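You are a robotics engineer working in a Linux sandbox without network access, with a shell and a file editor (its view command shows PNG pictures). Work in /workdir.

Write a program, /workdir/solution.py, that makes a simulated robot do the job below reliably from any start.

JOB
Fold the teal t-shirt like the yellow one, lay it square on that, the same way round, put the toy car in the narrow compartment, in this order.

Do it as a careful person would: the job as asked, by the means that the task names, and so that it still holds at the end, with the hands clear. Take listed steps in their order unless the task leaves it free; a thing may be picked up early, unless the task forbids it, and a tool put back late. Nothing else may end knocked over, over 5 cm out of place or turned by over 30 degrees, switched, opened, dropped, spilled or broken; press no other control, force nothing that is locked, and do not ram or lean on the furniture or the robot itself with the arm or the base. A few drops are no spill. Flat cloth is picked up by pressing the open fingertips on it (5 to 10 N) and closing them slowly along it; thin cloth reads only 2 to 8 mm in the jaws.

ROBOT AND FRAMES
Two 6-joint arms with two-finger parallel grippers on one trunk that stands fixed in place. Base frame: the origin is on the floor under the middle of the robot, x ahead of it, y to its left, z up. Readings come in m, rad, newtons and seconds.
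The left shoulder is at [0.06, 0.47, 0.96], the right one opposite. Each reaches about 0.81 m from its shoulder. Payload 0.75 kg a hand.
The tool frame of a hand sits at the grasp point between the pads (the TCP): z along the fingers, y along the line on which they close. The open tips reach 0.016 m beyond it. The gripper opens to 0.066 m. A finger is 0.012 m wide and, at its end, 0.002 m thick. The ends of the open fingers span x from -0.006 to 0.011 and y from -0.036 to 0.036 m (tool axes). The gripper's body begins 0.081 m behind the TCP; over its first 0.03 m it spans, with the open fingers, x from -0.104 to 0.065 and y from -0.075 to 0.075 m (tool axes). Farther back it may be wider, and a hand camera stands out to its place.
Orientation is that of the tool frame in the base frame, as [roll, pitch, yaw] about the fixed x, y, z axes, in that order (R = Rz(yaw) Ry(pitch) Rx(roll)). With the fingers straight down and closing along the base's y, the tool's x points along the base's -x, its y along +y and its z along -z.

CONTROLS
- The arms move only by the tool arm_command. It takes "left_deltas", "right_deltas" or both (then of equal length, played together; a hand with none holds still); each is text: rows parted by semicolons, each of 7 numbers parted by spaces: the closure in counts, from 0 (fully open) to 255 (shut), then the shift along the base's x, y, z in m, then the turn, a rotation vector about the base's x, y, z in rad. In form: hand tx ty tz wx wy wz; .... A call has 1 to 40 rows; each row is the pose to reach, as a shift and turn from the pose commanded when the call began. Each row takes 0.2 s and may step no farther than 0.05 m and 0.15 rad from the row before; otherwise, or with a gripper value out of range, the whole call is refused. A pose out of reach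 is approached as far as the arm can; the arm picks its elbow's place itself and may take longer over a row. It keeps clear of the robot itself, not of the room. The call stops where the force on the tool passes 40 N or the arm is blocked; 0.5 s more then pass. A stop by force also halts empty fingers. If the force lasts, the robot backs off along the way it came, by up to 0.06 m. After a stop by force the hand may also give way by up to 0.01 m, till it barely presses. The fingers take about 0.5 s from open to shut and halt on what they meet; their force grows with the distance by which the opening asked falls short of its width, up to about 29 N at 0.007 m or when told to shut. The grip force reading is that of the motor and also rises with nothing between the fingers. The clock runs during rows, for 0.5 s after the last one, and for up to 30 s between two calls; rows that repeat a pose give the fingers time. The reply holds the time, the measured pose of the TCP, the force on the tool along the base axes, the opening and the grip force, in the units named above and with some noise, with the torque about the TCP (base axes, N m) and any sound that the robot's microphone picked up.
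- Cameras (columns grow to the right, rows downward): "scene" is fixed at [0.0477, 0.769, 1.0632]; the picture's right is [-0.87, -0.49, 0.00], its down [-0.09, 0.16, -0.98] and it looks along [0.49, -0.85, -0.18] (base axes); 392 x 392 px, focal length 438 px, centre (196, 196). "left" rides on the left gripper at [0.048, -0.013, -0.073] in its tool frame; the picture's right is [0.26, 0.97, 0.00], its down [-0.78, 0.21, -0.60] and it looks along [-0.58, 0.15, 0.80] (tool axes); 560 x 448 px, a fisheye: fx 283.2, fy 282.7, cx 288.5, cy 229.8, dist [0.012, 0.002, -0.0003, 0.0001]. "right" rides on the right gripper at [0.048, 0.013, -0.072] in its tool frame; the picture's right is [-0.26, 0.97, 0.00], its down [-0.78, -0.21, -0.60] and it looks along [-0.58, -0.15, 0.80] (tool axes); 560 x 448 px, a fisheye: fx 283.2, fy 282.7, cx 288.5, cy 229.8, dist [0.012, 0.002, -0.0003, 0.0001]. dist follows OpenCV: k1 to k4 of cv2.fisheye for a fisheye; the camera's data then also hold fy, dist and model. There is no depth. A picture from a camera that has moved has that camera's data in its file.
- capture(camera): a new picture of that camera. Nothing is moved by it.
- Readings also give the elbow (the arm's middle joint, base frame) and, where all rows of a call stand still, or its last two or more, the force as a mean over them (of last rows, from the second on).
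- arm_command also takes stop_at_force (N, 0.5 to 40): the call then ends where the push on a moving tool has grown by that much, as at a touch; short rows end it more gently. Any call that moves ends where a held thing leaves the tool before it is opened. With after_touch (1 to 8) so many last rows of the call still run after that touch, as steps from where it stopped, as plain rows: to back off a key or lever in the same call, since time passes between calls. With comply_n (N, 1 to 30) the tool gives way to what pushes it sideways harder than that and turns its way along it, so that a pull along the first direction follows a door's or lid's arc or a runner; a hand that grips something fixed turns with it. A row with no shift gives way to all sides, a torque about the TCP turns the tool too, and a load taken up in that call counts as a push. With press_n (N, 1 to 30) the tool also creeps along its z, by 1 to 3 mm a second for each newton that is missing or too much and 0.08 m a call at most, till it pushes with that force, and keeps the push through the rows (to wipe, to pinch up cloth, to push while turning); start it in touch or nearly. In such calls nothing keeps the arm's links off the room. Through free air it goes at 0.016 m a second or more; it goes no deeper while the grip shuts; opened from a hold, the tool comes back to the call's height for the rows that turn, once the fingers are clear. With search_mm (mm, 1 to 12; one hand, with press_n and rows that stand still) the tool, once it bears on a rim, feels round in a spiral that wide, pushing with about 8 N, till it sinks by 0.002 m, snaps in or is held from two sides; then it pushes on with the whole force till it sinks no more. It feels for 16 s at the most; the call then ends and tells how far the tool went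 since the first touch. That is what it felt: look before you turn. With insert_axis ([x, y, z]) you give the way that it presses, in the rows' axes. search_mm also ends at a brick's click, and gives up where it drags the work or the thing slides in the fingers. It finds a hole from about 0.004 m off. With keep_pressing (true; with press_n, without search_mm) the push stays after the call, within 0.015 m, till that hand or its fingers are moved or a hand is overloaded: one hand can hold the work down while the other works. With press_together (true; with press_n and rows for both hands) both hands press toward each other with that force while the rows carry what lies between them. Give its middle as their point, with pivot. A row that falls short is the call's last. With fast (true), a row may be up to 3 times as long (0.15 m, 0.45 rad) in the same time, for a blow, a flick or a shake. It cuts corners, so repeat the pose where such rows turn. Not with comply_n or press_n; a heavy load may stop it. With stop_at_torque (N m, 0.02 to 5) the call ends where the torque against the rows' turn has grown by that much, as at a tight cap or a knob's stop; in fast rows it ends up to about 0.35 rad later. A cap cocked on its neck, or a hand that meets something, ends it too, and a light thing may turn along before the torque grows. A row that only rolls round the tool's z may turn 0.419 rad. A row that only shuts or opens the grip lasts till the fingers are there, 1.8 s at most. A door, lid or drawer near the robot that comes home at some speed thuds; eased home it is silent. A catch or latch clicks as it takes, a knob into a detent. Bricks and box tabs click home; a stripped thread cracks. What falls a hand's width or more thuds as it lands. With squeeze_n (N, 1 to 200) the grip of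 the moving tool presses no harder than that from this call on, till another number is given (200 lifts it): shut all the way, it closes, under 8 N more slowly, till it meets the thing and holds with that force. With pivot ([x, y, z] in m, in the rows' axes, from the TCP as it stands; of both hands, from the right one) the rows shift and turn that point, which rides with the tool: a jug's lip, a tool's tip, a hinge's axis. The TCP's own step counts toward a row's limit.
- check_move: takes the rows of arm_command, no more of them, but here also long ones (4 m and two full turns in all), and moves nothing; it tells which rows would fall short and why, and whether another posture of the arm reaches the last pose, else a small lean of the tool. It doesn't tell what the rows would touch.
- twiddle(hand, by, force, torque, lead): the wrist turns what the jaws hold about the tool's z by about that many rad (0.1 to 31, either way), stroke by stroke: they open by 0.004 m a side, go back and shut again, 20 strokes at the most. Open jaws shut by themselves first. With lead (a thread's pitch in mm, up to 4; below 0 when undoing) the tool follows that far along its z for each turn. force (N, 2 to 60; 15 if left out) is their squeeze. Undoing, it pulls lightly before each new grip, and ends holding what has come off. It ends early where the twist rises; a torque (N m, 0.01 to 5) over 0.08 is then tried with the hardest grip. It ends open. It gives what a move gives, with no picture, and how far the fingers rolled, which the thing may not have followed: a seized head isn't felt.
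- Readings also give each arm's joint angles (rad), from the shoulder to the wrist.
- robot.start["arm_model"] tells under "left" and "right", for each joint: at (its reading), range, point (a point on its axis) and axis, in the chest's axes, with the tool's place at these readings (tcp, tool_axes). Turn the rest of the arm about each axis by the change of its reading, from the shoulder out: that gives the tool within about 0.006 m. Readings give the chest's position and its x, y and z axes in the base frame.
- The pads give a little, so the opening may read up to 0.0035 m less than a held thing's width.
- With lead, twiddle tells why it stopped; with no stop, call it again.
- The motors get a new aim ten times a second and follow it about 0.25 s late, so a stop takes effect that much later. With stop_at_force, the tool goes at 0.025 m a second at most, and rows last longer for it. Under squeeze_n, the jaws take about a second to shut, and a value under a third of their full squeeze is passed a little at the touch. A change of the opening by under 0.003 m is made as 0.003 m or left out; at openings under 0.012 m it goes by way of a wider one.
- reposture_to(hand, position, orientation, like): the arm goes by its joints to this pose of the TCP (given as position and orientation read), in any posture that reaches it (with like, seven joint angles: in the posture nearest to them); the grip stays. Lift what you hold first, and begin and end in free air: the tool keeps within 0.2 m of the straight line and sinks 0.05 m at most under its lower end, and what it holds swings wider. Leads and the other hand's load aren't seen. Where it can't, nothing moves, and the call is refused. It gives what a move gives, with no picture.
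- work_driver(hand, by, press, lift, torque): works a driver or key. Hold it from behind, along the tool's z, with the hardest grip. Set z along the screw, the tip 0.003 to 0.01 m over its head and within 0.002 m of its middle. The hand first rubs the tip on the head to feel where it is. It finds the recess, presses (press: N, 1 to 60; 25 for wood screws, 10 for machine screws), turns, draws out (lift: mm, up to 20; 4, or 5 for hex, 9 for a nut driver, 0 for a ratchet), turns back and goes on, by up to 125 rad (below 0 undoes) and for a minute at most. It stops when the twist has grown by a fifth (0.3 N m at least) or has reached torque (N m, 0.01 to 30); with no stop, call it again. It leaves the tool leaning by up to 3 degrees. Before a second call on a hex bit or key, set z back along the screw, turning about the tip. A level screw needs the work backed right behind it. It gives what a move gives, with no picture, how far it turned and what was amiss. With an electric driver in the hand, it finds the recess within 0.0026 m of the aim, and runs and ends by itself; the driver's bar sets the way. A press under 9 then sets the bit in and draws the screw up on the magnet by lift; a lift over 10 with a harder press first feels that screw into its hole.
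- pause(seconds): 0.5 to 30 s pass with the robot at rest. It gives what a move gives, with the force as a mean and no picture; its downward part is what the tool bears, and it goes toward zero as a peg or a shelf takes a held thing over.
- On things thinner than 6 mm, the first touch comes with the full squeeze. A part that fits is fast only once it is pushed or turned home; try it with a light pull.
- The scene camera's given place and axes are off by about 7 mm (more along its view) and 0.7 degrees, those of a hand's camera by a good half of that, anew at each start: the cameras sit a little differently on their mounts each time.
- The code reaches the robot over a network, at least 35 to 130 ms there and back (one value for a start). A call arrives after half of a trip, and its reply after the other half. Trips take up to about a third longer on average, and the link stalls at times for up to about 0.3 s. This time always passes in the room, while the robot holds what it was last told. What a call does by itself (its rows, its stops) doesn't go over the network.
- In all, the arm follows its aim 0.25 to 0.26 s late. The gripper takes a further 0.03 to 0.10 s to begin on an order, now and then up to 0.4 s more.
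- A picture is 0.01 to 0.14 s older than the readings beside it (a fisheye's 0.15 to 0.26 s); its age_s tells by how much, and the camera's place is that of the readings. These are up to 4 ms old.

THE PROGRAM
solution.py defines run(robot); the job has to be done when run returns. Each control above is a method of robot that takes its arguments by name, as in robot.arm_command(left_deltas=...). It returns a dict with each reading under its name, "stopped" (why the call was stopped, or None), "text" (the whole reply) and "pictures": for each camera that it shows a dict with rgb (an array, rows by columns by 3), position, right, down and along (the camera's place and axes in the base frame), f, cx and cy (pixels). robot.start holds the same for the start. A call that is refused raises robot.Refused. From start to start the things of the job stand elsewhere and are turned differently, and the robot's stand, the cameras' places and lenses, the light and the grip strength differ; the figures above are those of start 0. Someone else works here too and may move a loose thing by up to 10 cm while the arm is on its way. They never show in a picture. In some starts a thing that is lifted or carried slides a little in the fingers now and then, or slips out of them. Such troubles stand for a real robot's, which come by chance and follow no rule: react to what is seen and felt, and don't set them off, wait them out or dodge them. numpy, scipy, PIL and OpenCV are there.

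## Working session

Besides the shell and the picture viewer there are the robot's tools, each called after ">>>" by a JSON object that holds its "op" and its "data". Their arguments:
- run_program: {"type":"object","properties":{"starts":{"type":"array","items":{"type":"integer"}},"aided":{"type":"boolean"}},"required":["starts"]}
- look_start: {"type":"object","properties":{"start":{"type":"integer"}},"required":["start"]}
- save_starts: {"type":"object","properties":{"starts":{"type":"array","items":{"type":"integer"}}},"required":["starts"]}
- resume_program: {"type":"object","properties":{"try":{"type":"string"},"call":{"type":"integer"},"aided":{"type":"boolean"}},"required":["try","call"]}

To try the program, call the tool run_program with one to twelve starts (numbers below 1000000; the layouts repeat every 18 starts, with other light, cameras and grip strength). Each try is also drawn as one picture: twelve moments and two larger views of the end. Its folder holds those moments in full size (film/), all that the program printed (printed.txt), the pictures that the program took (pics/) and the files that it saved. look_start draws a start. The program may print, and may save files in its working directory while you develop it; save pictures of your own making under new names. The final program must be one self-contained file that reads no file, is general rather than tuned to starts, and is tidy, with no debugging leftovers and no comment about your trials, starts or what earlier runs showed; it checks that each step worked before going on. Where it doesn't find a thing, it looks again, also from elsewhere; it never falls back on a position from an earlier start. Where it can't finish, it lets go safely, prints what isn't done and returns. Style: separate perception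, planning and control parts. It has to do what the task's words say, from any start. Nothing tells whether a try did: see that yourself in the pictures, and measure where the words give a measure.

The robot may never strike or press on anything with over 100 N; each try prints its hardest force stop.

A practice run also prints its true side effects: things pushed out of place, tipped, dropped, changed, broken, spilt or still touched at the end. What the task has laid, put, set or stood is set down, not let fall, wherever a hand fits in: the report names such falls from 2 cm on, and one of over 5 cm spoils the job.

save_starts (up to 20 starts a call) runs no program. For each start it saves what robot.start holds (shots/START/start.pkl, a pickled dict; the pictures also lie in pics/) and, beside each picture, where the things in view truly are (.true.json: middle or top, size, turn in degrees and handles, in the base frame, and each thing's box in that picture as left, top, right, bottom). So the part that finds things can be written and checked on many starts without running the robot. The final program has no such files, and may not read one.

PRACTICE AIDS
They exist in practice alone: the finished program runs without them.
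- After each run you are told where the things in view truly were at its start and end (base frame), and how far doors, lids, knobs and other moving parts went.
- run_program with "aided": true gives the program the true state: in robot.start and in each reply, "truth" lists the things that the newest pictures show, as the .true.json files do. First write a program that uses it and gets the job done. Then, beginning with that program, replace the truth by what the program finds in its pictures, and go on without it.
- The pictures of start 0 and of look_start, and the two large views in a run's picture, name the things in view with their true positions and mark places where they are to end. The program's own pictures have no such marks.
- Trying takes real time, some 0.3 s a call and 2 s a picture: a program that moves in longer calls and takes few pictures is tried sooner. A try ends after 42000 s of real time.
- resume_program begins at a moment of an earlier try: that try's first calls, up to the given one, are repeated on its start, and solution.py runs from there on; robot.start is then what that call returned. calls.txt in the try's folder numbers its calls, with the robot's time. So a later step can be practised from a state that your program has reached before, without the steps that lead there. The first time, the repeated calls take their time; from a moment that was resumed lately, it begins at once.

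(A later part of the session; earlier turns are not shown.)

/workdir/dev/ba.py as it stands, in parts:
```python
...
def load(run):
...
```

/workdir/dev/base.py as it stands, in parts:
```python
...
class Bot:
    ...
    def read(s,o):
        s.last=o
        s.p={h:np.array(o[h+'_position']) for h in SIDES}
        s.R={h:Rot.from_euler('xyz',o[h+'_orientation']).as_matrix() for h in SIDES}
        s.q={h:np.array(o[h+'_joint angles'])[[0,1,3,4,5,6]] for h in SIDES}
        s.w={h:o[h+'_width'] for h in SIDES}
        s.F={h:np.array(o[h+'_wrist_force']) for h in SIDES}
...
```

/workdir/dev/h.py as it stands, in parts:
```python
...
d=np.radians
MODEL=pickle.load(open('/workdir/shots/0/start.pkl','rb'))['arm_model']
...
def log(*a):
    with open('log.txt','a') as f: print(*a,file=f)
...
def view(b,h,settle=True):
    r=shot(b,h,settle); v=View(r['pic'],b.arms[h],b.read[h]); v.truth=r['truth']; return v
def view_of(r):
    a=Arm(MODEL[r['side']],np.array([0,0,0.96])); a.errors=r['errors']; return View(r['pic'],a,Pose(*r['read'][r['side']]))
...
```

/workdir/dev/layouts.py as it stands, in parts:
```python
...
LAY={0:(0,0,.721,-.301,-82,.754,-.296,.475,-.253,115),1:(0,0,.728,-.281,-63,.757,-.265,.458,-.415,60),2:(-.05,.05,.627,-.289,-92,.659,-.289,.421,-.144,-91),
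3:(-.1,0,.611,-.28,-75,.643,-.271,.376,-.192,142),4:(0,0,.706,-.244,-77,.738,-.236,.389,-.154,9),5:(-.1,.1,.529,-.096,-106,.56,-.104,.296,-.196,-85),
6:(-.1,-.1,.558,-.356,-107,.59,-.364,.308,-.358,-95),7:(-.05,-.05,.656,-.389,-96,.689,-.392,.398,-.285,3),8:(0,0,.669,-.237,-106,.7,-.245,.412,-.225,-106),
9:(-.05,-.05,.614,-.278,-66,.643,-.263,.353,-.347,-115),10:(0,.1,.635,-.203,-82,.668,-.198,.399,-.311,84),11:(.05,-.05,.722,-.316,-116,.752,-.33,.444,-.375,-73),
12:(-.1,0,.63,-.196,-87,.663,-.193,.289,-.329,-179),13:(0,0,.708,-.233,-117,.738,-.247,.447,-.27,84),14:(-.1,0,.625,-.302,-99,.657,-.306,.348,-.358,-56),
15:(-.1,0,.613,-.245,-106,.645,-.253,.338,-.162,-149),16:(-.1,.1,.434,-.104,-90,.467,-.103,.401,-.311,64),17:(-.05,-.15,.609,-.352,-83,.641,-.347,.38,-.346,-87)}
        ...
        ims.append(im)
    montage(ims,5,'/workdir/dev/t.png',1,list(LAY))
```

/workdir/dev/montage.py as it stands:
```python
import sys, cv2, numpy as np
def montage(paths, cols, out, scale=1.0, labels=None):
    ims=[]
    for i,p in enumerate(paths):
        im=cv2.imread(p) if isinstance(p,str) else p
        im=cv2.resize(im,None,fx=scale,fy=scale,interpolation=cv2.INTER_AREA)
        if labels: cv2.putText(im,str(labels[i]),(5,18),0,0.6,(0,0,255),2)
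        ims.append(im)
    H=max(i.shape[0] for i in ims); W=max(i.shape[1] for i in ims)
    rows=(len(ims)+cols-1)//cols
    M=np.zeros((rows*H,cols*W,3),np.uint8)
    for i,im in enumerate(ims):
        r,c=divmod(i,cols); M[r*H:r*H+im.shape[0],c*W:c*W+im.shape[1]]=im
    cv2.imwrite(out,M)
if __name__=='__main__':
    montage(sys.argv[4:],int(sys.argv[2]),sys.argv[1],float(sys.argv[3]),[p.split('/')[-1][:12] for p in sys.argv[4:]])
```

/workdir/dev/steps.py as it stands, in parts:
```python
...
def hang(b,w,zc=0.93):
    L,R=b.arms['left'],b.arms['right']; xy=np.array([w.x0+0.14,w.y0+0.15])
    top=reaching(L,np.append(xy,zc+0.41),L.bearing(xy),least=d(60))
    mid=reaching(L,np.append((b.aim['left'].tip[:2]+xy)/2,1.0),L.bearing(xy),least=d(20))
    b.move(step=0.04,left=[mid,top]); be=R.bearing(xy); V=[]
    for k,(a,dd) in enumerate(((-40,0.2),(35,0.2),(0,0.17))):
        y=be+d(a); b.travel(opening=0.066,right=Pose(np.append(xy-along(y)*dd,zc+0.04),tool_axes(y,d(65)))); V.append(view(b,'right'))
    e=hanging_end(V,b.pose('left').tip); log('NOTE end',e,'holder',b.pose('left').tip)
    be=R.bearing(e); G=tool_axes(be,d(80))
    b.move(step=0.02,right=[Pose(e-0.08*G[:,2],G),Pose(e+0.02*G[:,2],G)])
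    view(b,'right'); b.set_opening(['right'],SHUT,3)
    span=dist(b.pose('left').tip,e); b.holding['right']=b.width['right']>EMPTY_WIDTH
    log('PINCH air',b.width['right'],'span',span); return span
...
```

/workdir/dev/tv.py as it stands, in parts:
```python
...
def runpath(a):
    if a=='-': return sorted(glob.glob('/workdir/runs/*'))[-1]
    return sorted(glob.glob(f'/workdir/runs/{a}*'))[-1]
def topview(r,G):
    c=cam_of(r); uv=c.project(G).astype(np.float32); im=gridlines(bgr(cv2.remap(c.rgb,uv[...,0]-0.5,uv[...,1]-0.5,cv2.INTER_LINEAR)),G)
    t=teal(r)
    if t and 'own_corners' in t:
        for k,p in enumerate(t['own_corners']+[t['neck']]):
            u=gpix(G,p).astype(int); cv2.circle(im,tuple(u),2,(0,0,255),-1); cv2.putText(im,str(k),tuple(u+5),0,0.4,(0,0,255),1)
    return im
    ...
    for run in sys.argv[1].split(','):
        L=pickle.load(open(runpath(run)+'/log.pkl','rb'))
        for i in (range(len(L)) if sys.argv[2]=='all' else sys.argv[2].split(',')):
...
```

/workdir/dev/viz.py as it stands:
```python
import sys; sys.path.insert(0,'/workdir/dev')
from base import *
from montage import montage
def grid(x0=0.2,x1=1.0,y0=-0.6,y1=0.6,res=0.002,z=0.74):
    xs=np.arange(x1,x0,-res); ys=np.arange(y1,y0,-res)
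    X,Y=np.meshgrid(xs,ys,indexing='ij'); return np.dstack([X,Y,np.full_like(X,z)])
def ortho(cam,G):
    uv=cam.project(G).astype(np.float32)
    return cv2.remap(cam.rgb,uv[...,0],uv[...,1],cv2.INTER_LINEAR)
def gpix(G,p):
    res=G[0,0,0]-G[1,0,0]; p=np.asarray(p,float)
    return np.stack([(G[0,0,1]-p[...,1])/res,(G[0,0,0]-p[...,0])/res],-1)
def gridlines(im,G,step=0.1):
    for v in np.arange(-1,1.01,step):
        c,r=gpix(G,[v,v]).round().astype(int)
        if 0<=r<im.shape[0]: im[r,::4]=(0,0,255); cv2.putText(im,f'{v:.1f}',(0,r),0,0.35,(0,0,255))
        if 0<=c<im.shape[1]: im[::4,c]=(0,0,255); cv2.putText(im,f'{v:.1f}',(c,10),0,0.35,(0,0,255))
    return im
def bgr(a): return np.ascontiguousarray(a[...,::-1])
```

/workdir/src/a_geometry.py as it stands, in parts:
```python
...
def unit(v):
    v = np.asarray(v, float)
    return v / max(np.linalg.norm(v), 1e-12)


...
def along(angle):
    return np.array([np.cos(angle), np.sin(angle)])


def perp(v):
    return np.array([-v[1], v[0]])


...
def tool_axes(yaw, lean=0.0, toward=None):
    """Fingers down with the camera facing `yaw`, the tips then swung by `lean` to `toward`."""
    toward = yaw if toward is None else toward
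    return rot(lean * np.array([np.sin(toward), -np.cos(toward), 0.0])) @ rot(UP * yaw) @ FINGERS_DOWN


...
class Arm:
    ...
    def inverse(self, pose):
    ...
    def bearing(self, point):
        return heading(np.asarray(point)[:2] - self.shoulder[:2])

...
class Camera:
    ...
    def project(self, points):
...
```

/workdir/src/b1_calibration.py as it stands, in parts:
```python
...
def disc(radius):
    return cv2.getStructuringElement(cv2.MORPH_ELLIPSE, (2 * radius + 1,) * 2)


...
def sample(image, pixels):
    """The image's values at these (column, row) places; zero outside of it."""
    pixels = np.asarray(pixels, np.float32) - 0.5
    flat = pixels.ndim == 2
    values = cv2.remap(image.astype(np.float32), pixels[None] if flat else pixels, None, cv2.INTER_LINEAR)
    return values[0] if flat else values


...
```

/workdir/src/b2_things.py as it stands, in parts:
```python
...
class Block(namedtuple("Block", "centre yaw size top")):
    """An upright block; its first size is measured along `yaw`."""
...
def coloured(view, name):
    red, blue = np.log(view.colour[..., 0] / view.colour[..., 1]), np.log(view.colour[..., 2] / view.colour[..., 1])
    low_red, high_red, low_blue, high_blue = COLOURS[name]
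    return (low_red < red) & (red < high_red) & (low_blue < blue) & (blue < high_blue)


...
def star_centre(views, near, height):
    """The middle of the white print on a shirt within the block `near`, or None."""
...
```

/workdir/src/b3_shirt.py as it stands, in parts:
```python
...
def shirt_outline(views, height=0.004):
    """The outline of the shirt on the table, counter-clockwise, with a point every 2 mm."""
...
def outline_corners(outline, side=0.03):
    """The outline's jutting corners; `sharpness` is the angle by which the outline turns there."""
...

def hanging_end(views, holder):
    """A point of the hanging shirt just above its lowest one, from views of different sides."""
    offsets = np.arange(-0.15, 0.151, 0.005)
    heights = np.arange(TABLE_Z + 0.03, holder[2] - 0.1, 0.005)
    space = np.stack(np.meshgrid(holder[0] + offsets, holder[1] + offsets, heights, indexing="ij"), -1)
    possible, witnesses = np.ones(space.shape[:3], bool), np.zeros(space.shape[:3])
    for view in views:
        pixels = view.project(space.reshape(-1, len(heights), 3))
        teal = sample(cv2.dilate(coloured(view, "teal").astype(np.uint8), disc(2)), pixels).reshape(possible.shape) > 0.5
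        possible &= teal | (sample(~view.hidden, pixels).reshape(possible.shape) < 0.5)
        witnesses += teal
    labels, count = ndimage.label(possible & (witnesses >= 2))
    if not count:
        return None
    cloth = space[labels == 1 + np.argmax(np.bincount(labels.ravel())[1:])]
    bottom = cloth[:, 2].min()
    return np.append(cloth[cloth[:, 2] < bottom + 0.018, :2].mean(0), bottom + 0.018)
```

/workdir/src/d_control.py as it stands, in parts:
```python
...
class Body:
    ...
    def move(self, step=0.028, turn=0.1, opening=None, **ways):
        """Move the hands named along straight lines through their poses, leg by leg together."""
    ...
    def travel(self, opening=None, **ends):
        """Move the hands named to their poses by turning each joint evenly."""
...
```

```bash
cd /workdir; cat >> src/c_planning.py <<'E'


def from_the_side(arm, point):
    """The tool's axes for taking hanging cloth at a point: as level as the arm allows."""
    def worth(option):
        R = tool_axes(arm.bearing(point) + option[0], option[1])
        margin = min(arm.margin(Pose(point + ahead * R[:, 2], R)) for ahead in (-0.08, 0.02))
        return 20 * min(margin, 0.25) + option[1] - 0.2 * abs(option[0] + 0.1)

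    turn, lean = max(itertools.product(rad(np.arange(-40, 41, 10)), rad(np.arange(40, 81, 5))), key=worth)
    return tool_axes(arm.bearing(point) + turn, lean)
E
python3 - <<'E'
p='/workdir/dev/steps.py'; s=open(p).read()
s=s.replace("xy=np.array([w.x0+0.14,w.y0+0.15])","xy=np.array([w.x0+0.14,min(w.y0+0.15,0.16)])")
s=s.replace("((-40,0.2),(35,0.2),(0,0.17))","((45,0.2),(-40,0.2))")
s=s.replace("be=R.bearing(e); G=tool_axes(be,d(80))\n    b.move(step=0.02,right=[Pose(e-0.08*G[:,2],G),Pose(e+0.02*G[:,2],G)])","G=from_the_side(R,e); b.travel(right=Pose(e-0.08*G[:,2],G)); log('NOTE G',G[:,2])\n    b.move(step=0.02,right=Pose(e+0.02*G[:,2],G))")
s=s.replace("y=be+d(a); b.travel(opening=0.066,right=Pose(np.append(xy-along(y)*dd,zc+0.04),tool_axes(y,d(65)))); V.append(view(b,'right'))","y=be+d(a); P=Pose(np.append(xy-along(y)*dd,zc+0.04),tool_axes(y,d(65)))\n        if k: b.travel(right=Pose(np.append(xy-along(be)*0.22,zc+0.04),tool_axes(be,d(30))))\n        b.travel(opening=0.066,right=P); V.append(view(b,'right'))")
open(p,'w').write(s)
E
cd dev; python3 - <<'E'
from steps import *
from layouts import LAY
A=Arm(MODEL['left'],np.array([0,0,.96])); R=Arm(MODEL['right'],np.array([0,0,.96]))
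for xy in ((0.375,0.1),(0.375,0.16),(0.425,0.1),(0.475,0.1),(0.525,0.1),(0.555,0.13)):
    e=np.array(xy+(0.93,)); G=from_the_side(R,e); be=R.bearing(e); print(xy,G[:,2],np.degrees(R.inverse(Pose(e,G))).round(),[round(R.margin(Pose(np.append(xy-along(be+d(a))*k,0.97),tool_axes(be+d(a),d(l)))),2) for a,k,l in ((45,.2,65),(0,.22,30),(-40,.2,65))])
E
```

```text
(0.375, 0.1) [ 0.7424  0.647  -0.1736] [  70.   37.   93. -132.   40.  145.] [0.72, 0.59, 0.82]
(0.375, 0.16) [ 0.5867  0.791  -0.1736] [  68.   43.   81. -149.   28.  154.] [0.58, 0.63, 0.69]
(0.425, 0.1) [ 0.7827  0.5977 -0.1736] [  66.   41.   86. -129.   37.  141.] [0.66, 0.6, 0.76]
(0.475, 0.1) [ 0.7091  0.6834 -0.1736] [  58.   43.   81. -148.   28.  154.] [0.58, 0.63, 0.69]
(0.525, 0.1) [ 0.7456  0.6434 -0.1736] [  55.   49.   70. -142.   23.  147.] [0.48, 0.66, 0.6]
(0.555, 0.13) [ 0.7491  0.6393 -0.1736] [  54.   58.   51. -123.   16.  127.] [0.31, 0.73, 0.47]
```

>>> {"op": "run_program", "data": {"starts": [0,2,3,5,11,17], "aided": true}}

```text
start 0: the program crashed; ended at 91 s after 60 calls; force stops 0; side effects: gift tee is still touched; picture: runs/023_start0/film.png
truly, at the start (base frame, m): teal t-shirt middle [0.573, 0.34, 0.762], its own corners (two of the hem, then the upper outer ends) [[0.488, 0.322, 0.742], [0.578, 0.256, 0.741], [0.635, 0.278, 0.741], [0.464, 0.392, 0.741]], the middle of its top edge [0.634, 0.346, 0.742], 26% lying open; toy car middle [0.475, -0.253, 0.759], turned 115.0 degrees
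truly, at the end (base frame, m): teal t-shirt middle [0.592, 0.356, 0.829], its own corners (two of the hem, then the upper outer ends) [[0.625, 0.39, 0.761], [0.552, 0.261, 0.746], [0.584, 0.355, 0.741], [0.621, 0.345, 1.041]], the middle of its top edge [0.668, 0.315, 0.828], 17% lying open; toy car middle [0.475, -0.253, 0.759], turned 115.0 degrees; pink lid middle [0.865, 0.29, 0.765], turned 2.0 degrees; pink gift box middle [0.721, -0.301, 0.774], turned -82.0 degrees; folded yellow t-shirt middle [0.754, -0.296, 0.774], turned -82.0 degrees; folded white t-shirt middle [0.754, -0.293, 0.754], turned -82.0 degrees
Traceback (most recent call last):
  File "solution.py", line 10, in run
    diagonal_lay(b,w,span); release(b,['left']); mark(b,'laid')
    ~~~~~~~~~~~~^^^^^^^^^^
  File "/workdir/dev/steps.py", line 30, in diagonal_lay
    both(b,[((x0+0.17,y0+0.33,0.5),(x0+0.17,y0+0.05,0.26)),leg(x0+0.24,drop+0.05),leg(x0+0.29,drop+0.02)],yaws)
    ~~~~^^^^^^^^^^^^^^^^^^^^^^^^^^^^^^^^^^^^^^^^^^^^^^^^^^^^^^^^^^^^^^^^^^^^^^^^^^^^^^^^^^^^^^^^^^^^^^^^^^^^^^^
  File "/workdir/dev/steps.py", line 26, in both
    b.move(step=step,**{h:[reaching(b.arms[h],above(l[k][:2],l[k][2]),yaws[k]) for l in legs] for k,h in enumerate(HANDS)})
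    ~~~~~~^^^^^^^^^^^^^^^^^^^^^^^^^^^^^^^^^^^^^^^^^^^^^^^^^^^^^^^^^^^^^^^^^^^^^^^^^^^^^^^^^^^^^^^^^^^^^^^^^^^^^^^^^^^^^^^^^
  File "/workdir/src/d_control.py", line 117, in move
    self.play(paths, None if opening is None else {h: [opening] * len(paths[h]) for h in ways})
    ~~~~~~~~~^^^^^^^^^^^^^^^^^^^^^^^^^^^^^^^^^^^^^^^^^^^^^^^^^^^^^^^^^^^^^^^^^^^^^^^^^^^^^^^^^^
  File "/workdir/src/d_control.py", line 98, in play
    self.check_holds()
    ~~~~~~~~~~~~~~~~^^
  File "/workdir/src/d_control.py", line 105, in check_holds
    raise Slipped(f"the {' and the '.join(lost)} hand lost its hold")
h.Slipped: the right hand lost its hold

start 2: the program ran to its end; ended at 108 s after 70 calls; force stops 0; side effects: gift tee is still touched; picture: runs/023_start2/film.png
truly, at the start (base frame, m): teal t-shirt middle [0.472, 0.385, 0.762], its own corners (two of the hem, then the upper outer ends) [[0.386, 0.389, 0.742], [0.456, 0.302, 0.741], [0.516, 0.308, 0.741], [0.381, 0.463, 0.741]], the middle of its top edge [0.533, 0.374, 0.742], 25% lying open; toy car middle [0.421, -0.144, 0.759], turned -91.0 degrees; narrow compartment top [0.505, -0.285, 0.77], turned -92.0 degrees
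truly, at the end (base frame, m): teal t-shirt middle [0.395, 0.143, 0.747], its own corners (two of the hem, then the upper outer ends) [[0.45, 0.092, 0.742], [0.292, -0.062, 0.785], [0.564, 0.015, 0.744], [0.308, 0.375, 0.745]], the middle of its top edge [0.508, 0.244, 0.742], 69% lying open; toy car middle [0.421, -0.144, 0.759], turned -91.0 degrees; narrow compartment top [0.505, -0.285, 0.77], turned -92.0 degrees; pink gift box middle [0.627, -0.289, 0.774], turned -92.0 degrees; folded yellow t-shirt middle [0.659, -0.289, 0.774], turned -92.0 degrees; folded white t-shirt middle [0.66, -0.291, 0.754], turned -92.0 degrees; small glue bottle middle [0.435, -0.47, 0.793], turned -90.0 degrees

start 3: the program ran to its end; ended at 109 s after 70 calls; force stops 0; side effects: gift tee is still touched; picture: runs/023_start3/film.png
truly, at the start (base frame, m): teal t-shirt middle [0.517, 0.339, 0.762], its own corners (two of the hem, then the upper outer ends) [[0.431, 0.33, 0.742], [0.514, 0.255, 0.741], [0.572, 0.271, 0.741], [0.414, 0.402, 0.741]], the middle of its top edge [0.578, 0.339, 0.742], 25% lying open; toy car middle [0.376, -0.192, 0.759], turned 142.0 degrees; narrow compartment top [0.493, -0.311, 0.77], turned -75.0 degrees; pink gift box middle [0.611, -0.28, 0.774], turned -75.0 degrees; folded yellow t-shirt middle [0.643, -0.271, 0.774], turned -75.0 degrees; folded white t-shirt middle [0.643, -0.268, 0.754], turned -75.0 degrees
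truly, at the end (base frame, m): teal t-shirt middle [0.297, 0.117, 0.754], its own corners (two of the hem, then the upper outer ends) [[0.367, 0.087, 0.742], [0.245, -0.055, 0.744], [0.25, -0.047, 0.767], [0.262, 0.36, 0.744]], the middle of its top edge [0.355, 0.143, 0.747], 33% lying open; toy car middle [0.376, -0.192, 0.759], turned 142.0 degrees; narrow compartment top [0.493, -0.311, 0.77], turned -75.0 degrees; pink gift box middle [0.611, -0.28, 0.774], turned -75.0 degrees

start 5: the program ran to its end; ended at 112 s after 70 calls; force stops 0; side effects: gift tee is still touched; picture: runs/023_start5/film.png
truly, at the start (base frame, m): teal t-shirt middle [0.473, 0.407, 0.762], its own corners (two of the hem, then the upper outer ends) [[0.391, 0.378, 0.742], [0.49, 0.324, 0.741], [0.543, 0.353, 0.741], [0.358, 0.444, 0.741]], the middle of its top edge [0.533, 0.42, 0.742], 25% lying open; toy car middle [0.296, -0.196, 0.759], turned -85.0 degrees; narrow compartment top [0.411, -0.063, 0.77], turned -106.0 degrees; pink gift box middle [0.529, -0.096, 0.774], turned -106.0 degrees; folded yellow t-shirt middle [0.56, -0.104, 0.774], turned -106.0 degrees; folded white t-shirt middle [0.558, -0.105, 0.754], turned -106.0 degrees; spare roller sleeve middle [0.463, -0.395, 0.77], turned 90.0 degrees; small glue bottle middle [0.385, -0.42, 0.793], turned -90.0 degrees
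truly, at the end (base frame, m): teal t-shirt middle [0.355, 0.272, 0.748], its own corners (two of the hem, then the upper outer ends) [[0.416, 0.222, 0.742], [0.241, 0.07, 0.766], [0.534, 0.153, 0.747], [0.256, 0.498, 0.742]], the middle of its top edge [0.464, 0.376, 0.742], 67% lying open; toy car middle [0.296, -0.196, 0.759], turned -85.0 degrees; narrow compartment top [0.411, -0.063, 0.77], turned -106.0 degrees; pink gift box middle [0.529, -0.096, 0.774], turned -106.0 degrees; folded white t-shirt middle [0.558, -0.105, 0.754], turned -106.0 degrees; folded yellow t-shirt middle [0.56, -0.104, 0.774], turned -106.0 degrees

start 11: the program crashed; ended at 93 s after 60 calls; force stops 0; side effects: gift tee is still touched; picture: runs/023_start11/film.png
truly, at the start (base frame, m): teal t-shirt middle [0.569, 0.298, 0.762], its own corners (two of the hem, then the upper outer ends) [[0.482, 0.307, 0.742], [0.547, 0.216, 0.741], [0.608, 0.219, 0.741], [0.482, 0.381, 0.741]], the middle of its top edge [0.628, 0.284, 0.742], 25% lying open; toy car middle [0.444, -0.375, 0.759], turned -73.0 degrees; narrow compartment top [0.612, -0.264, 0.77], turned -116.0 degrees
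truly, at the end (base frame, m): teal t-shirt middle [0.669, 0.122, 0.958], its own corners (two of the hem, then the upper outer ends) [[0.64, 0.081, 0.87], [0.626, -0.084, 1.079], [0.676, -0.004, 0.8], [0.668, 0.348, 1.037]], the middle of its top edge [0.691, 0.219, 0.855], 21% lying open; toy car middle [0.444, -0.375, 0.759], turned -73.0 degrees; narrow compartment top [0.612, -0.264, 0.77], turned -116.0 degrees; pink gift box middle [0.722, -0.316, 0.774], turned -116.0 degrees; folded yellow t-shirt middle [0.752, -0.33, 0.774], turned -116.0 degrees; pink lid middle [0.915, 0.24, 0.765], turned 2.0 degrees
Traceback (most recent call last):
  File "solution.py", line 10, in run
    diagonal_lay(b,w,span); release(b,['left']); mark(b,'laid')
    ~~~~~~~~~~~~^^^^^^^^^^
  File "/workdir/dev/steps.py", line 30, in diagonal_lay
    both(b,[((x0+0.17,y0+0.33,0.5),(x0+0.17,y0+0.05,0.26)),leg(x0+0.24,drop+0.05),leg(x0+0.29,drop+0.02)],yaws)
    ~~~~^^^^^^^^^^^^^^^^^^^^^^^^^^^^^^^^^^^^^^^^^^^^^^^^^^^^^^^^^^^^^^^^^^^^^^^^^^^^^^^^^^^^^^^^^^^^^^^^^^^^^^^
  File "/workdir/dev/steps.py", line 26, in both
    b.move(step=step,**{h:[reaching(b.arms[h],above(l[k][:2],l[k][2]),yaws[k]) for l in legs] for k,h in enumerate(HANDS)})
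    ~~~~~~^^^^^^^^^^^^^^^^^^^^^^^^^^^^^^^^^^^^^^^^^^^^^^^^^^^^^^^^^^^^^^^^^^^^^^^^^^^^^^^^^^^^^^^^^^^^^^^^^^^^^^^^^^^^^^^^^
  File "/workdir/src/d_control.py", line 117, in move
    self.play(paths, None if opening is None else {h: [opening] * len(paths[h]) for h in ways})
    ~~~~~~~~~^^^^^^^^^^^^^^^^^^^^^^^^^^^^^^^^^^^^^^^^^^^^^^^^^^^^^^^^^^^^^^^^^^^^^^^^^^^^^^^^^^
  File "/workdir/src/d_control.py", line 98, in play
    self.check_holds()
    ~~~~~~~~~~~~~~~~^^
  File "/workdir/src/d_control.py", line 105, in check_holds
    raise Slipped(f"the {' and the '.join(lost)} hand lost its hold")
h.Slipped: the right hand lost its hold

start 17: the program ran to its end; ended at 110 s after 70 calls; force stops 0; side effects: gift tee is still touched; picture: runs/023_start17/film.png
truly, at the start (base frame, m): teal t-shirt middle [0.487, 0.161, 0.762], its own corners (two of the hem, then the upper outer ends) [[0.401, 0.156, 0.742], [0.48, 0.077, 0.741], [0.539, 0.09, 0.741], [0.387, 0.228, 0.741]], the middle of its top edge [0.548, 0.157, 0.742], 25% lying open; toy car middle [0.38, -0.346, 0.759], turned -87.0 degrees; narrow compartment top [0.488, -0.366, 0.77], turned -83.0 degrees; pink gift box middle [0.609, -0.352, 0.774], turned -83.0 degrees; folded yellow t-shirt middle [0.641, -0.347, 0.774], turned -83.0 degrees; folded white t-shirt middle [0.642, -0.345, 0.754], turned -83.0 degrees
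truly, at the end (base frame, m): teal t-shirt middle [0.358, 0.117, 0.753], its own corners (two of the hem, then the upper outer ends) [[0.447, 0.094, 0.744], [0.285, -0.061, 0.75], [0.296, -0.041, 0.745], [0.329, 0.359, 0.731]], the middle of its top edge [0.42, 0.146, 0.748], 34% lying open; toy car middle [0.38, -0.346, 0.759], turned -87.0 degrees; narrow compartment top [0.488, -0.366, 0.77], turned -83.0 degrees; pink gift box middle [0.609, -0.352, 0.774], turned -83.0 degrees
```

```bash
cd /workdir; for s in 0 2 3 5 11 17; do echo == $s; grep -E "PINCH|LOW|stopped|SHORT|NOTE" runs/023_start$s/log.txt | cut -c1-230; done; cat > dev/mv.py <<'E'
"""multi-run view: python3 dev/mv.py RUN ids(-1,r2..) cols scale [starts] ; top views relative to the bench"""
from tv import *
runs=sorted([p for a in sys.argv[1].split(',') for p in glob.glob(f'/workdir/runs/{a}*')],key=lambda p:(p.split('/')[-1][:3],int(p.split('start')[-1])))
if len(sys.argv)>5: runs=[p for p in runs if p.split('start')[-1] in sys.argv[5].split(',')]
from layouts import LAY
ims=[]; lab=[]; k=float(sys.argv[4])
for p in runs:
    s=int(p.split('start')[-1]); dx=LAY[s%18][0]; y0={5:0.09,16:0.04}.get(s%18,-0.05)
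    if not os.path.exists(p+'/log.pkl'): continue
    L=pickle.load(open(p+'/log.pkl','rb'))
    G=grid(0.26+dx,0.76+dx,y0-0.1,y0+0.5,0.00125/k,0.745)
    for i in sys.argv[2].split(','):
        raw=i.startswith('r'); i=int(i.lstrip('r'))
        if not -len(L)<=i<len(L): ims.append(np.zeros((10,10,3),np.uint8)); lab.append(''); continue
        r=L[i]
        if raw or r['side']=='scene':
            im=bgr(r['pic']['rgb']); f=min(G.shape[0]/im.shape[0],G.shape[1]/im.shape[1]); im=cv2.resize(im,None,fx=f,fy=f,interpolation=cv2.INTER_AREA)
        else: im=topview(r,G)
        ims.append(im); lab.append(f"{p.split('/')[-1].replace('_start',':')}:{i}")
montage(ims,min(len(ims),int(sys.argv[3])),'/workdir/dev/t.png',1,lab)
E
python3 dev/mv.py 023 r2,r3,r4,-1 4 0.75
```

```text
== 0
NOTE world Table(near=np.float64(0.3345271889222652), far=np.float64(1.0124297361570127), left=np.float64(0.47150615609707247)) -0.05
NOTE MARK setup t= 30.8 real 104
NOTE corner Corner(place=array([0.4551, 0.3865]), inward=array([ 0.894, -0.448]), sharpness=np.float64(1.3658046170466802))
PINCH left [0.4658 0.3811 0.74  ] at [0.4665 0.3792 0.7407] 0.0029 29.1
NOTE MARK pinched t= 63.9 real 217
NOTE end [0.4954 0.0644 0.928 ] holder [0.4749 0.0984 1.337 ]
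NOTE G [ 0.8457  0.5046 -0.1736]
PINCH air 0.0011 span 0.41095246717943534
NOTE MARK regrasped t= 86.5 real 794
== 2
NOTE world Table(near=np.float64(0.2843986870484563), far=np.float64(0.951442603826157), left=np.float64(0.5202041590286332)) -0.05
NOTE MARK setup t= 31.4 real 106
NOTE corner Corner(place=array([0.3692, 0.4583]), inward=array([ 0.7528, -0.6582]), sharpness=np.float64(1.363688336364052))
PINCH left [0.3782 0.4504 0.74  ] at [0.3785 0.4492 0.7409] 0.0042 2.6
NOTE MARK pinched t= 64.6 real 218
NOTE end [0.4304 0.0515 0.913 ] holder [0.4248 0.0988 1.3363]
NOTE G [ 0.8105  0.5594 -0.1736]
PINCH air 0.0014 span 0.4259709438163247
NOTE MARK regrasped t= 88.1 real 704
NOTE MARK laid t= 100.6 real 991
NOTE MARK seen t= 108.0 real 1124
== 3
NOTE world Table(near=np.float64(0.2363076669325732), far=np.float64(0.8985910902658659), left=np.float64(0.46965536316923484)) -0.05
NOTE MARK setup t= 32.8 real 105
NOTE corner Corner(place=array([0.405 , 0.3943]), inward=array([ 0.8608, -0.5089]), sharpness=np.float64(1.382001331807719))
PINCH left [0.4153 0.3882 0.74  ] at [0.4174 0.3869 0.742 ] 0.0039 3.9
NOTE MARK pinched t= 65.5 real 245
NOTE end [0.3882 0.0648 0.918 ] holder [0.3756 0.099  1.3379]
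NOTE G [ 0.7713  0.6123 -0.1736]
PINCH air 0.006 span 0.4214797826964397
NOTE MARK regrasped t= 89.1 real 893
NOTE MARK laid t= 101.8 real 1253
NOTE MARK seen t= 109.2 real 1406
== 5
NOTE world Table(near=np.float64(0.23462776551873288), far=np.float64(0.8934388627900653), left=np.float64(0.5707231906260053)) 0.09224717255317583
NOTE MARK setup t= 34.2 real 109
NOTE corner Corner(place=array([0.3502, 0.4362]), inward=array([ 0.9512, -0.3086]), sharpness=np.float64(1.374449734004723))
PINCH left [0.3616 0.4325 0.74  ] at [0.3621 0.4363 0.742 ] 0.0032 10.3
NOTE MARK pinched t= 69.4 real 241
NOTE end [0.3819 0.0997 0.933 ] holder [0.3754 0.1608 1.3406]
NOTE G [ 0.7485  0.64   -0.1736]
PINCH air 0.0016 span 0.4121979268311344
NOTE MARK regrasped t= 92.8 real 726
NOTE MARK laid t= 104.4 real 1014
NOTE MARK seen t= 111.7 real 1175
== 11
NOTE world Table(near=np.float64(0.3826548767047616), far=np.float64(1.0476479510252719), left=np.float64(0.4226440346368484)) -0.05
NOTE MARK setup t= 32.1 real 109
NOTE corner Corner(place=array([0.4717, 0.381 ]), inward=array([ 0.688 , -0.7257]), sharpness=np.float64(1.3701034354289394))
PINCH left [0.4799 0.3723 0.74  ] at [0.4802 0.3707 0.7414] 0.0032 22.9
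NOTE MARK pinched t= 66.0 real 222
NOTE end [0.5494 0.0595 0.923 ] holder [0.5229 0.0992 1.3367]
NOTE G [ 0.7839  0.5961 -0.1736]
PINCH air 0.006 span 0.4164421424752014
NOTE MARK regrasped t= 88.5 real 723
== 17
NOTE world Table(near=np.float64(0.2793178161792418), far=np.float64(0.9403714787920932), left=np.float64(0.32285249277570005)) -0.05
NOTE MARK setup t= 32.7 real 107
NOTE corner Corner(place=array([0.3794, 0.2266]), inward=array([ 0.8172, -0.5764]), sharpness=np.float64(1.4047018497161288))
PINCH left [0.3892 0.2197 0.74  ] at [0.3887 0.2162 0.7412] 0.0039 5.9
NOTE MARK pinched t= 67.7 real 235
NOTE end [0.4082 0.0524 0.928 ] holder [0.4189 0.1011 1.3382]
NOTE G [ 0.7934  0.5834 -0.1736]
PINCH air 0.0045 span 0.413259616029454
NOTE MARK regrasped t= 90.4 real 689
NOTE MARK laid t= 102.0 real 1015
NOTE MARK seen t= 109.6 real 1210
```

View /workdir/dev/t.png

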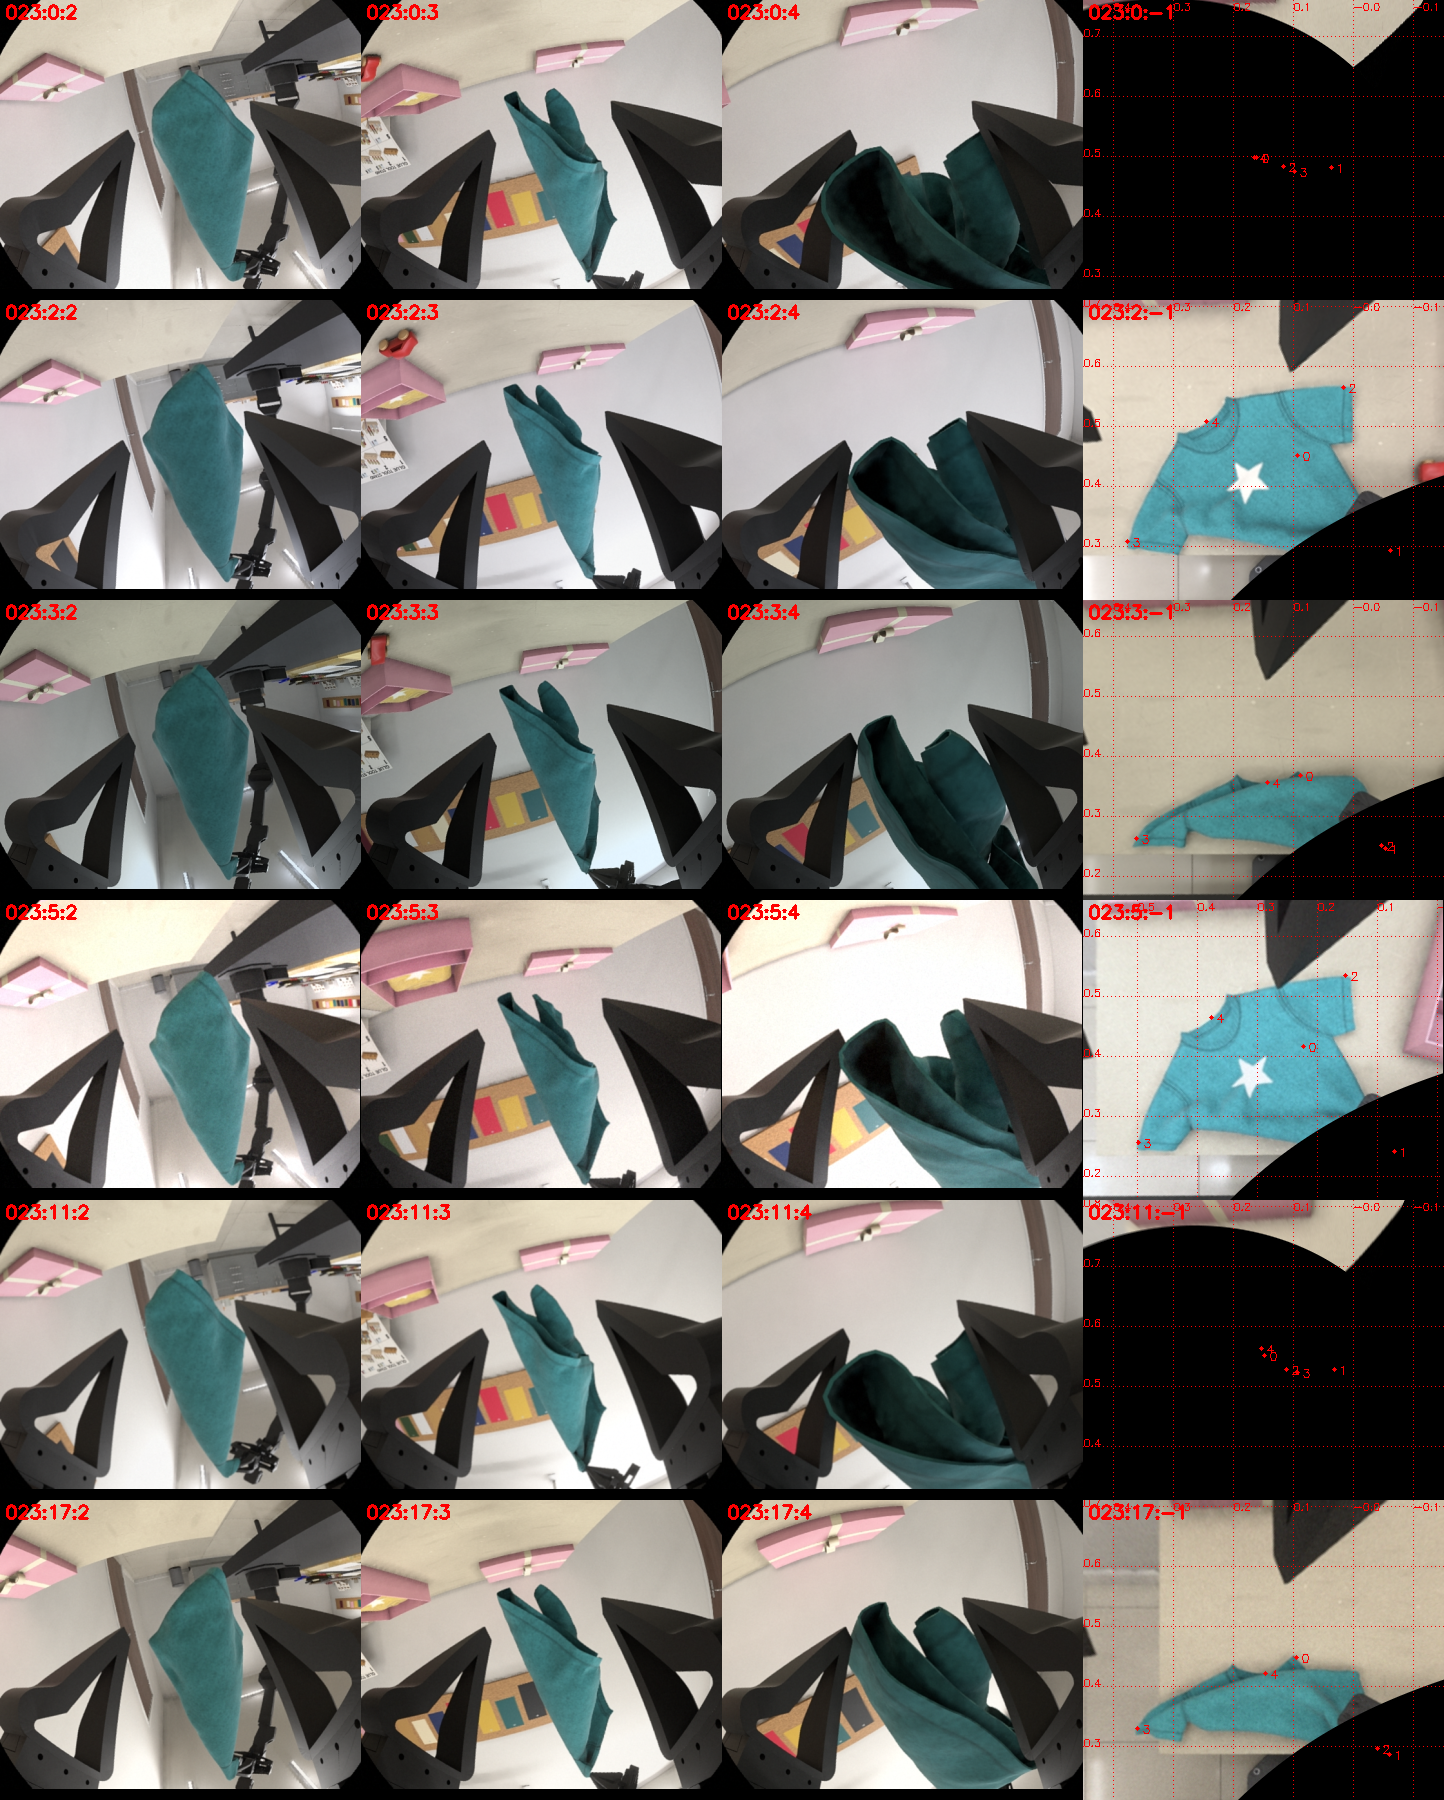

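```bash
cd /workdir; python3 - <<'E'
p='/workdir/src/b3_shirt.py'; s=open(p).read()
old=s[s.index('def hanging_end'):]
new='''def hanging_ends(views, holder):
    """The ends of the hanging shirt, the lowest first: for each, its middle 2 cm above its tip."""
    offsets = np.arange(-0.14, 0.141, 0.004)
    heights = np.arange(holder[2] - 0.5, holder[2] - 0.15, 0.004)
    space = np.stack(np.meshgrid(holder[0] + offsets, holder[1] + offsets, heights, indexing="ij"), -1)
    possible, witnesses = np.ones(space.shape[:3], bool), np.zeros(space.shape[:3])
    for view in views:
        pixels = view.project(space.reshape(-1, len(heights), 3))
        teal = cv2.dilate(coloured(view, "teal").astype(np.uint8), disc(1))
        teal, seen = (sample(image, pixels).reshape(possible.shape) > 0.5 for image in (teal, ~view.hidden))
        possible &= teal | ~seen
        witnesses += teal
    labels, count = ndimage.label(possible & (witnesses >= 2))
    if not count:
        return []
    cloth = labels == 1 + np.argmax(np.bincount(labels.ravel())[1:])
    underside = np.where(cloth.any(2), cloth.argmax(2), len(heights))
    ends = []
    for level in range(underside.min(), underside.min() + 12):
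        lobes = ndimage.label(underside <= level + 5, np.ones((3, 3)))[0]
        for lobe in np.unique(lobes[underside == level]):
            if underside[lobes == lobe].min() == level:
                ends.append(np.append(space[lobes == lobe, 0, :2].mean(0), heights[0] + 0.004 * level + 0.02))
    return ends
'''
open(p,'w').write(s.replace(old,new))
E
cd dev; cat > t_y.py <<'E'
from steps import *
for s in (0,2,3,5,11,17):
    L=pickle.load(open(f'/workdir/runs/023_start{s}/log.pkl','rb')); V=[view_of(r) for r in L[2:4]]; t=teal(L[3]); c=np.array(t['own_corners'])
    t0=time.time(); e=hanging_ends(V,c[3]); print(s,np.array(e).round(3).tolist(),f'{time.time()-t0:.2f}','truth',(c-c[3]).round(3)[:3].tolist(),c[1],c[2], np.array(teal(L[2])['own_corners'][1])-c[1])
E
python3 t_y.py; grep -A14 "MARK pinched" ../runs/023_start2/log.txt | cut -c1-200
```

```text
0 [[0.493, 0.034, 0.932], [0.499, 0.103, 0.936]] 0.07 truth [[0.02, 0.059, -0.27], [0.012, -0.071, -0.423], [-0.009, 0.003, -0.402]] [0.486 0.026 0.905] [0.465 0.1   0.926] [0.005 0.    0.   ]
2 [[0.434, 0.04, 0.916], [0.438, 0.087, 0.924]] 0.06 truth [[0.019, 0.052, -0.282], [0.003, -0.067, -0.434], [-0.005, -0.013, -0.414]] [0.429 0.037 0.894] [0.421 0.091 0.914] [-0.005  0.001 -0.001]
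3 [[0.393, 0.032, 0.92], [0.39, 0.094, 0.924]] 0.05 truth [[0.02, 0.052, -0.273], [0.002, -0.074, -0.425], [-0.009, -0.005, -0.409]] [0.379 0.028 0.899] [0.368 0.097 0.915] [0.005 0.    0.   ]
5 [[0.389, 0.092, 0.937], [0.383, 0.146, 0.945]] 0.05 truth [[0.016, 0.054, -0.277], [0.011, -0.073, -0.429], [-0.002, -0.021, -0.409]] [0.382 0.084 0.908] [0.369 0.136 0.928] [-0.001 -0.001  0.   ]
11 [[0.554, 0.085, 0.927], [0.542, 0.019, 0.927]] 0.05 truth [[0.017, 0.053, -0.266], [0.015, -0.078, -0.417], [-0.012, -0.002, -0.399]] [0.537 0.015 0.91 ] [0.51  0.091 0.928] [0. 0. 0.]
17 [[0.415, 0.03, 0.931], [0.413, 0.086, 0.935]] 0.05 truth [[0.026, 0.05, -0.275], [-0.005, -0.075, -0.426], [-0.006, -0.008, -0.412]] [0.408 0.03  0.909] [0.407 0.097 0.923] [-0.004  0.003 -0.001]
NOTE MARK pinched t= 64.6 real 218
  t=68.9 (347s) left tip=[0.4245 0.0992 1.3358] e=[ 0.1 -0.8 -4.2] eR=[0.2 0.3 0.2] w=0.0042 gf=2.9 F=[-11.7, 12.6, -22.3]  
  t=72.6 (424s) right tip=[ 0.4673 -0.097   0.9665] e=[-0.  -1.6 -3.5] eR=[-0.6  0.2 -0.1] w=0.0661 gf=0.1 F=[-12.7, -5.1, 0.9]  
  shot 2 right truth [[0.451, 0.156, 1.046], [0.424, 0.038, 0.893], [0.422, 0.092, 0.914], [0.426, 0.104, 1.328]] [0.472, 0.141, 1.123] 0.14 1.346
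  t=77.2 (505s) right tip=[ 0.3064 -0.0855  0.964 ] e=[ 0.5 -0.2 -6. ] eR=[-0.8  0.5  0.1] w=0.0661 gf=0.1 F=[8.2, 10.6, 0.6]  
  t=80.5 (562s) right tip=[0.233  0.0408 0.9672] e=[-0.6  0.5 -2.9] eR=[-0.1  0.4  0.1] w=0.0661 gf=0.0 F=[2.2, -14.5, 1.7]  
  shot 3 right truth [[0.445, 0.156, 1.046], [0.429, 0.037, 0.894], [0.421, 0.091, 0.914], [0.426, 0.104, 1.328]] [0.469, 0.141, 1.122] 0.14 1.346
NOTE end [0.4304 0.0515 0.913 ] holder [0.4248 0.0988 1.3363]
  t=83.5 (614s) right tip=[0.3666 0.0066 0.9246] e=[ 1.  -0.3 -2.4] eR=[ 0.1  0.5 -0.5] w=0.0661 gf=0.2 F=[-0.6, 2.2, 3.7]  
NOTE G [ 0.8105  0.5594 -0.1736]
  t=85.0 (642s) right tip=[0.4466 0.0607 0.9045] e=[ 0.  -2.  -5.1] eR=[-0.2  0.2 -0.1] w=0.0661 gf=0.0 F=[-7.0, -11.5, 3.9]  
  shot 4 right truth [[0.448, 0.159, 1.047], [0.426, 0.037, 0.893], [0.436, 0.1, 0.914], [0.426, 0.104, 1.328]] [0.47, 0.144, 1.123] 0.14 1.346
  t=88.1 (704s) right tip=[0.4475 0.0625 0.9039] e=[ 0.9 -0.1 -5.6] eR=[-0.4  0.3  0.1] w=0.0014 gf=25.1 F=[-4.6, -6.8, 4.8]  
PINCH air 0.0014 span 0.4259709438163247
NOTE MARK regrasped t= 88.1 real 704
```

```bash
cd /workdir; for s in 0 11 2 5; do echo == $s; grep -A12 "PINCH air" runs/023_start$s/log.txt | grep right | cut -c1-200; done; tail -12 runs/023_start2/calls.txt;  python3 dev/mv.py 023 5,r6,r7,-2 4 0.8 2,5
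```

```text
== 0
  t=91.3 (913s) right tip=[ 0.6244 -0.0505  1.0451] e=[-0.1 -0.5  0.1] eR=[0.3 0.  0. ] w=0.0 gf=22.4 F=[-2.0, -0.7, 4.2]  
== 11
  t=93.2 (842s) right tip=[ 0.6728 -0.0503  1.0367] e=[ 0.1 -0.3 -8.3] eR=[-0.5  0.8  0.2] w=0.0 gf=12.1 F=[-21.6, -14.7, -5.8]  
== 2
  t=93.3 (821s) right tip=[ 0.5754 -0.0498  1.0328] e=[  1.    0.2 -12.2] eR=[-0.6  0.9 -0.1] w=0.0014 gf=24.9 F=[6.8, 6.1, 6.5]  
  t=97.4 (918s) right tip=[ 0.2983 -0.0513  0.7484] e=[-1.1 -1.3 -3.6] eR=[-0.1  0.2 -0.2] w=0.0014 gf=24.7 F=[2.5, 2.6, 5.2]  
== 5
  t=97.7 (840s) right tip=[0.5245 0.0915 1.0374] e=[-0.1 -0.7 -7.6] eR=[-0.5  0.6  0.2] w=0.0016 gf=27.8 F=[-18.6, -21.1, -6.0]  
  t=101.9 (952s) right tip=[0.2478 0.0897 0.7458] e=[-1.8 -2.5 -6.2] eR=[-0.2  0.1 -0.5] w=0.0016 gf=28.2 F=[2.2, 5.1, 4.2]  
59 88.1 s arm_command
60 93.3 s arm_command
61 93.4 s capture
62 97.4 s arm_command
63 99.4 s arm_command
64 100.6 s arm_command
65 103.8 s arm_command
66 104.9 s pause
67 105.0 s capture
68 107.0 s arm_command
69 108.0 s pause
70 108.1 s capture
```

View /workdir/dev/t.png

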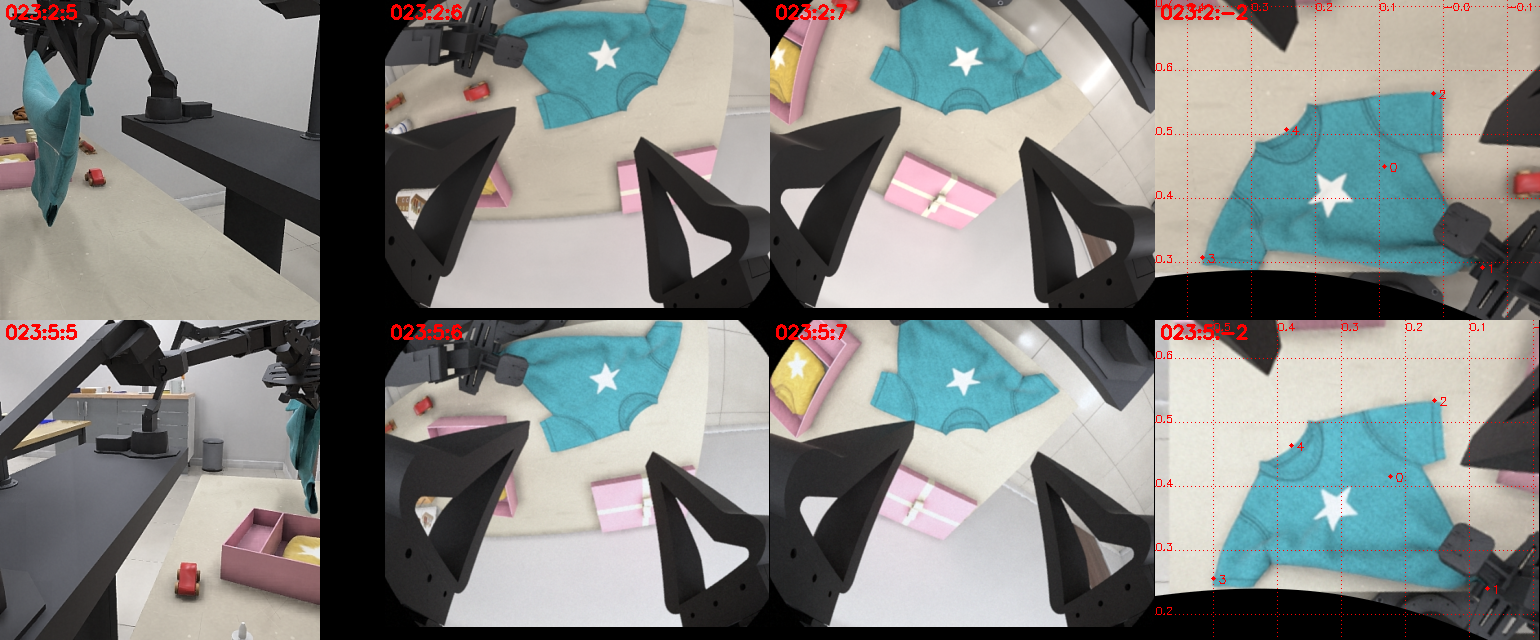

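```bash
cd /workdir/dev; cat > t_y.py <<'E'
from steps import *
from viz import *
ims=[]
for s in (2,5):
    L=pickle.load(open(f'/workdir/runs/023_start{s}/log.pkl','rb')); V=[view_of(r) for r in L[-2:]]; t=teal(L[-1]); c=np.array(t['own_corners'])[:,:2]; n=np.array(t['neck'][:2])
    o=shirt_outline(V); cs=outline_corners(o,0.016)
    st=star_centre(V,Block(o.mean(0)*0+(n+c[0])/2+[-0.06,0.02],0,np.array([0.12,0.14]),0),0.745)
    ax=unit(n-st); sd=-perp(ax); loc=lambda p:np.c_[(np.atleast_2d(p)-n)@sd,(np.atleast_2d(p)-n)@ax]
    print(s,'star',loc(st),'truth',loc(c).round(3).tolist()); print([(loc(k.place)[0].round(3).tolist(),round(np.degrees(k.sharpness))) for k in cs])
    g=grid(-0.33,0.05,-0.28,0.28,0.0007,0.744); G=g.copy(); G[...,:2]=n+g[...,0:1]*ax-g[...,1:2]*sd
    v=V[0]; im=gridlines(bgr(cv2.remap(v.rgb,(v.project(G)-0.5).astype(np.float32),None,cv2.INTER_CUBIC)),g,0.05)
    for p in loc(o): cv2.circle(im,tuple(gpix(g,[p[1],-p[0]]).round().astype(int)),0,(0,255,255))
    for p in loc(c): cv2.circle(im,tuple(gpix(g,[p[1],-p[0]]).round().astype(int)),3,(0,0,255))
    ims.append(im)
montage(ims,2,'t.png')
E
python3 t_y.py
```

```text
2 star [[-0.     -0.1205]] truth [[0.093, -0.134], [0.13, -0.351], [0.221, -0.083], [-0.221, -0.091]]
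[([0.119, -0.332], 123), ([0.137, -0.243], 56), ([0.182, -0.161], 72), ([0.229, -0.092], 71), ([0.049, 0.011], 67), ([-0.052, 0.008], 67), ([-0.225, -0.099], 96), ([-0.165, -0.153], 65)]
5 star [[ 0.     -0.1174]] truth [[0.098, -0.128], [0.122, -0.358], [0.223, -0.071], [-0.219, -0.1]]
[([0.13, -0.249], 51), ([0.183, -0.151], 76), ([0.225, -0.08], 75), ([0.042, 0.013], 62), ([-0.055, 0.005], 65), ([-0.224, -0.108], 94), ([-0.18, -0.141], 41), ([0.107, -0.329], 114)]
```

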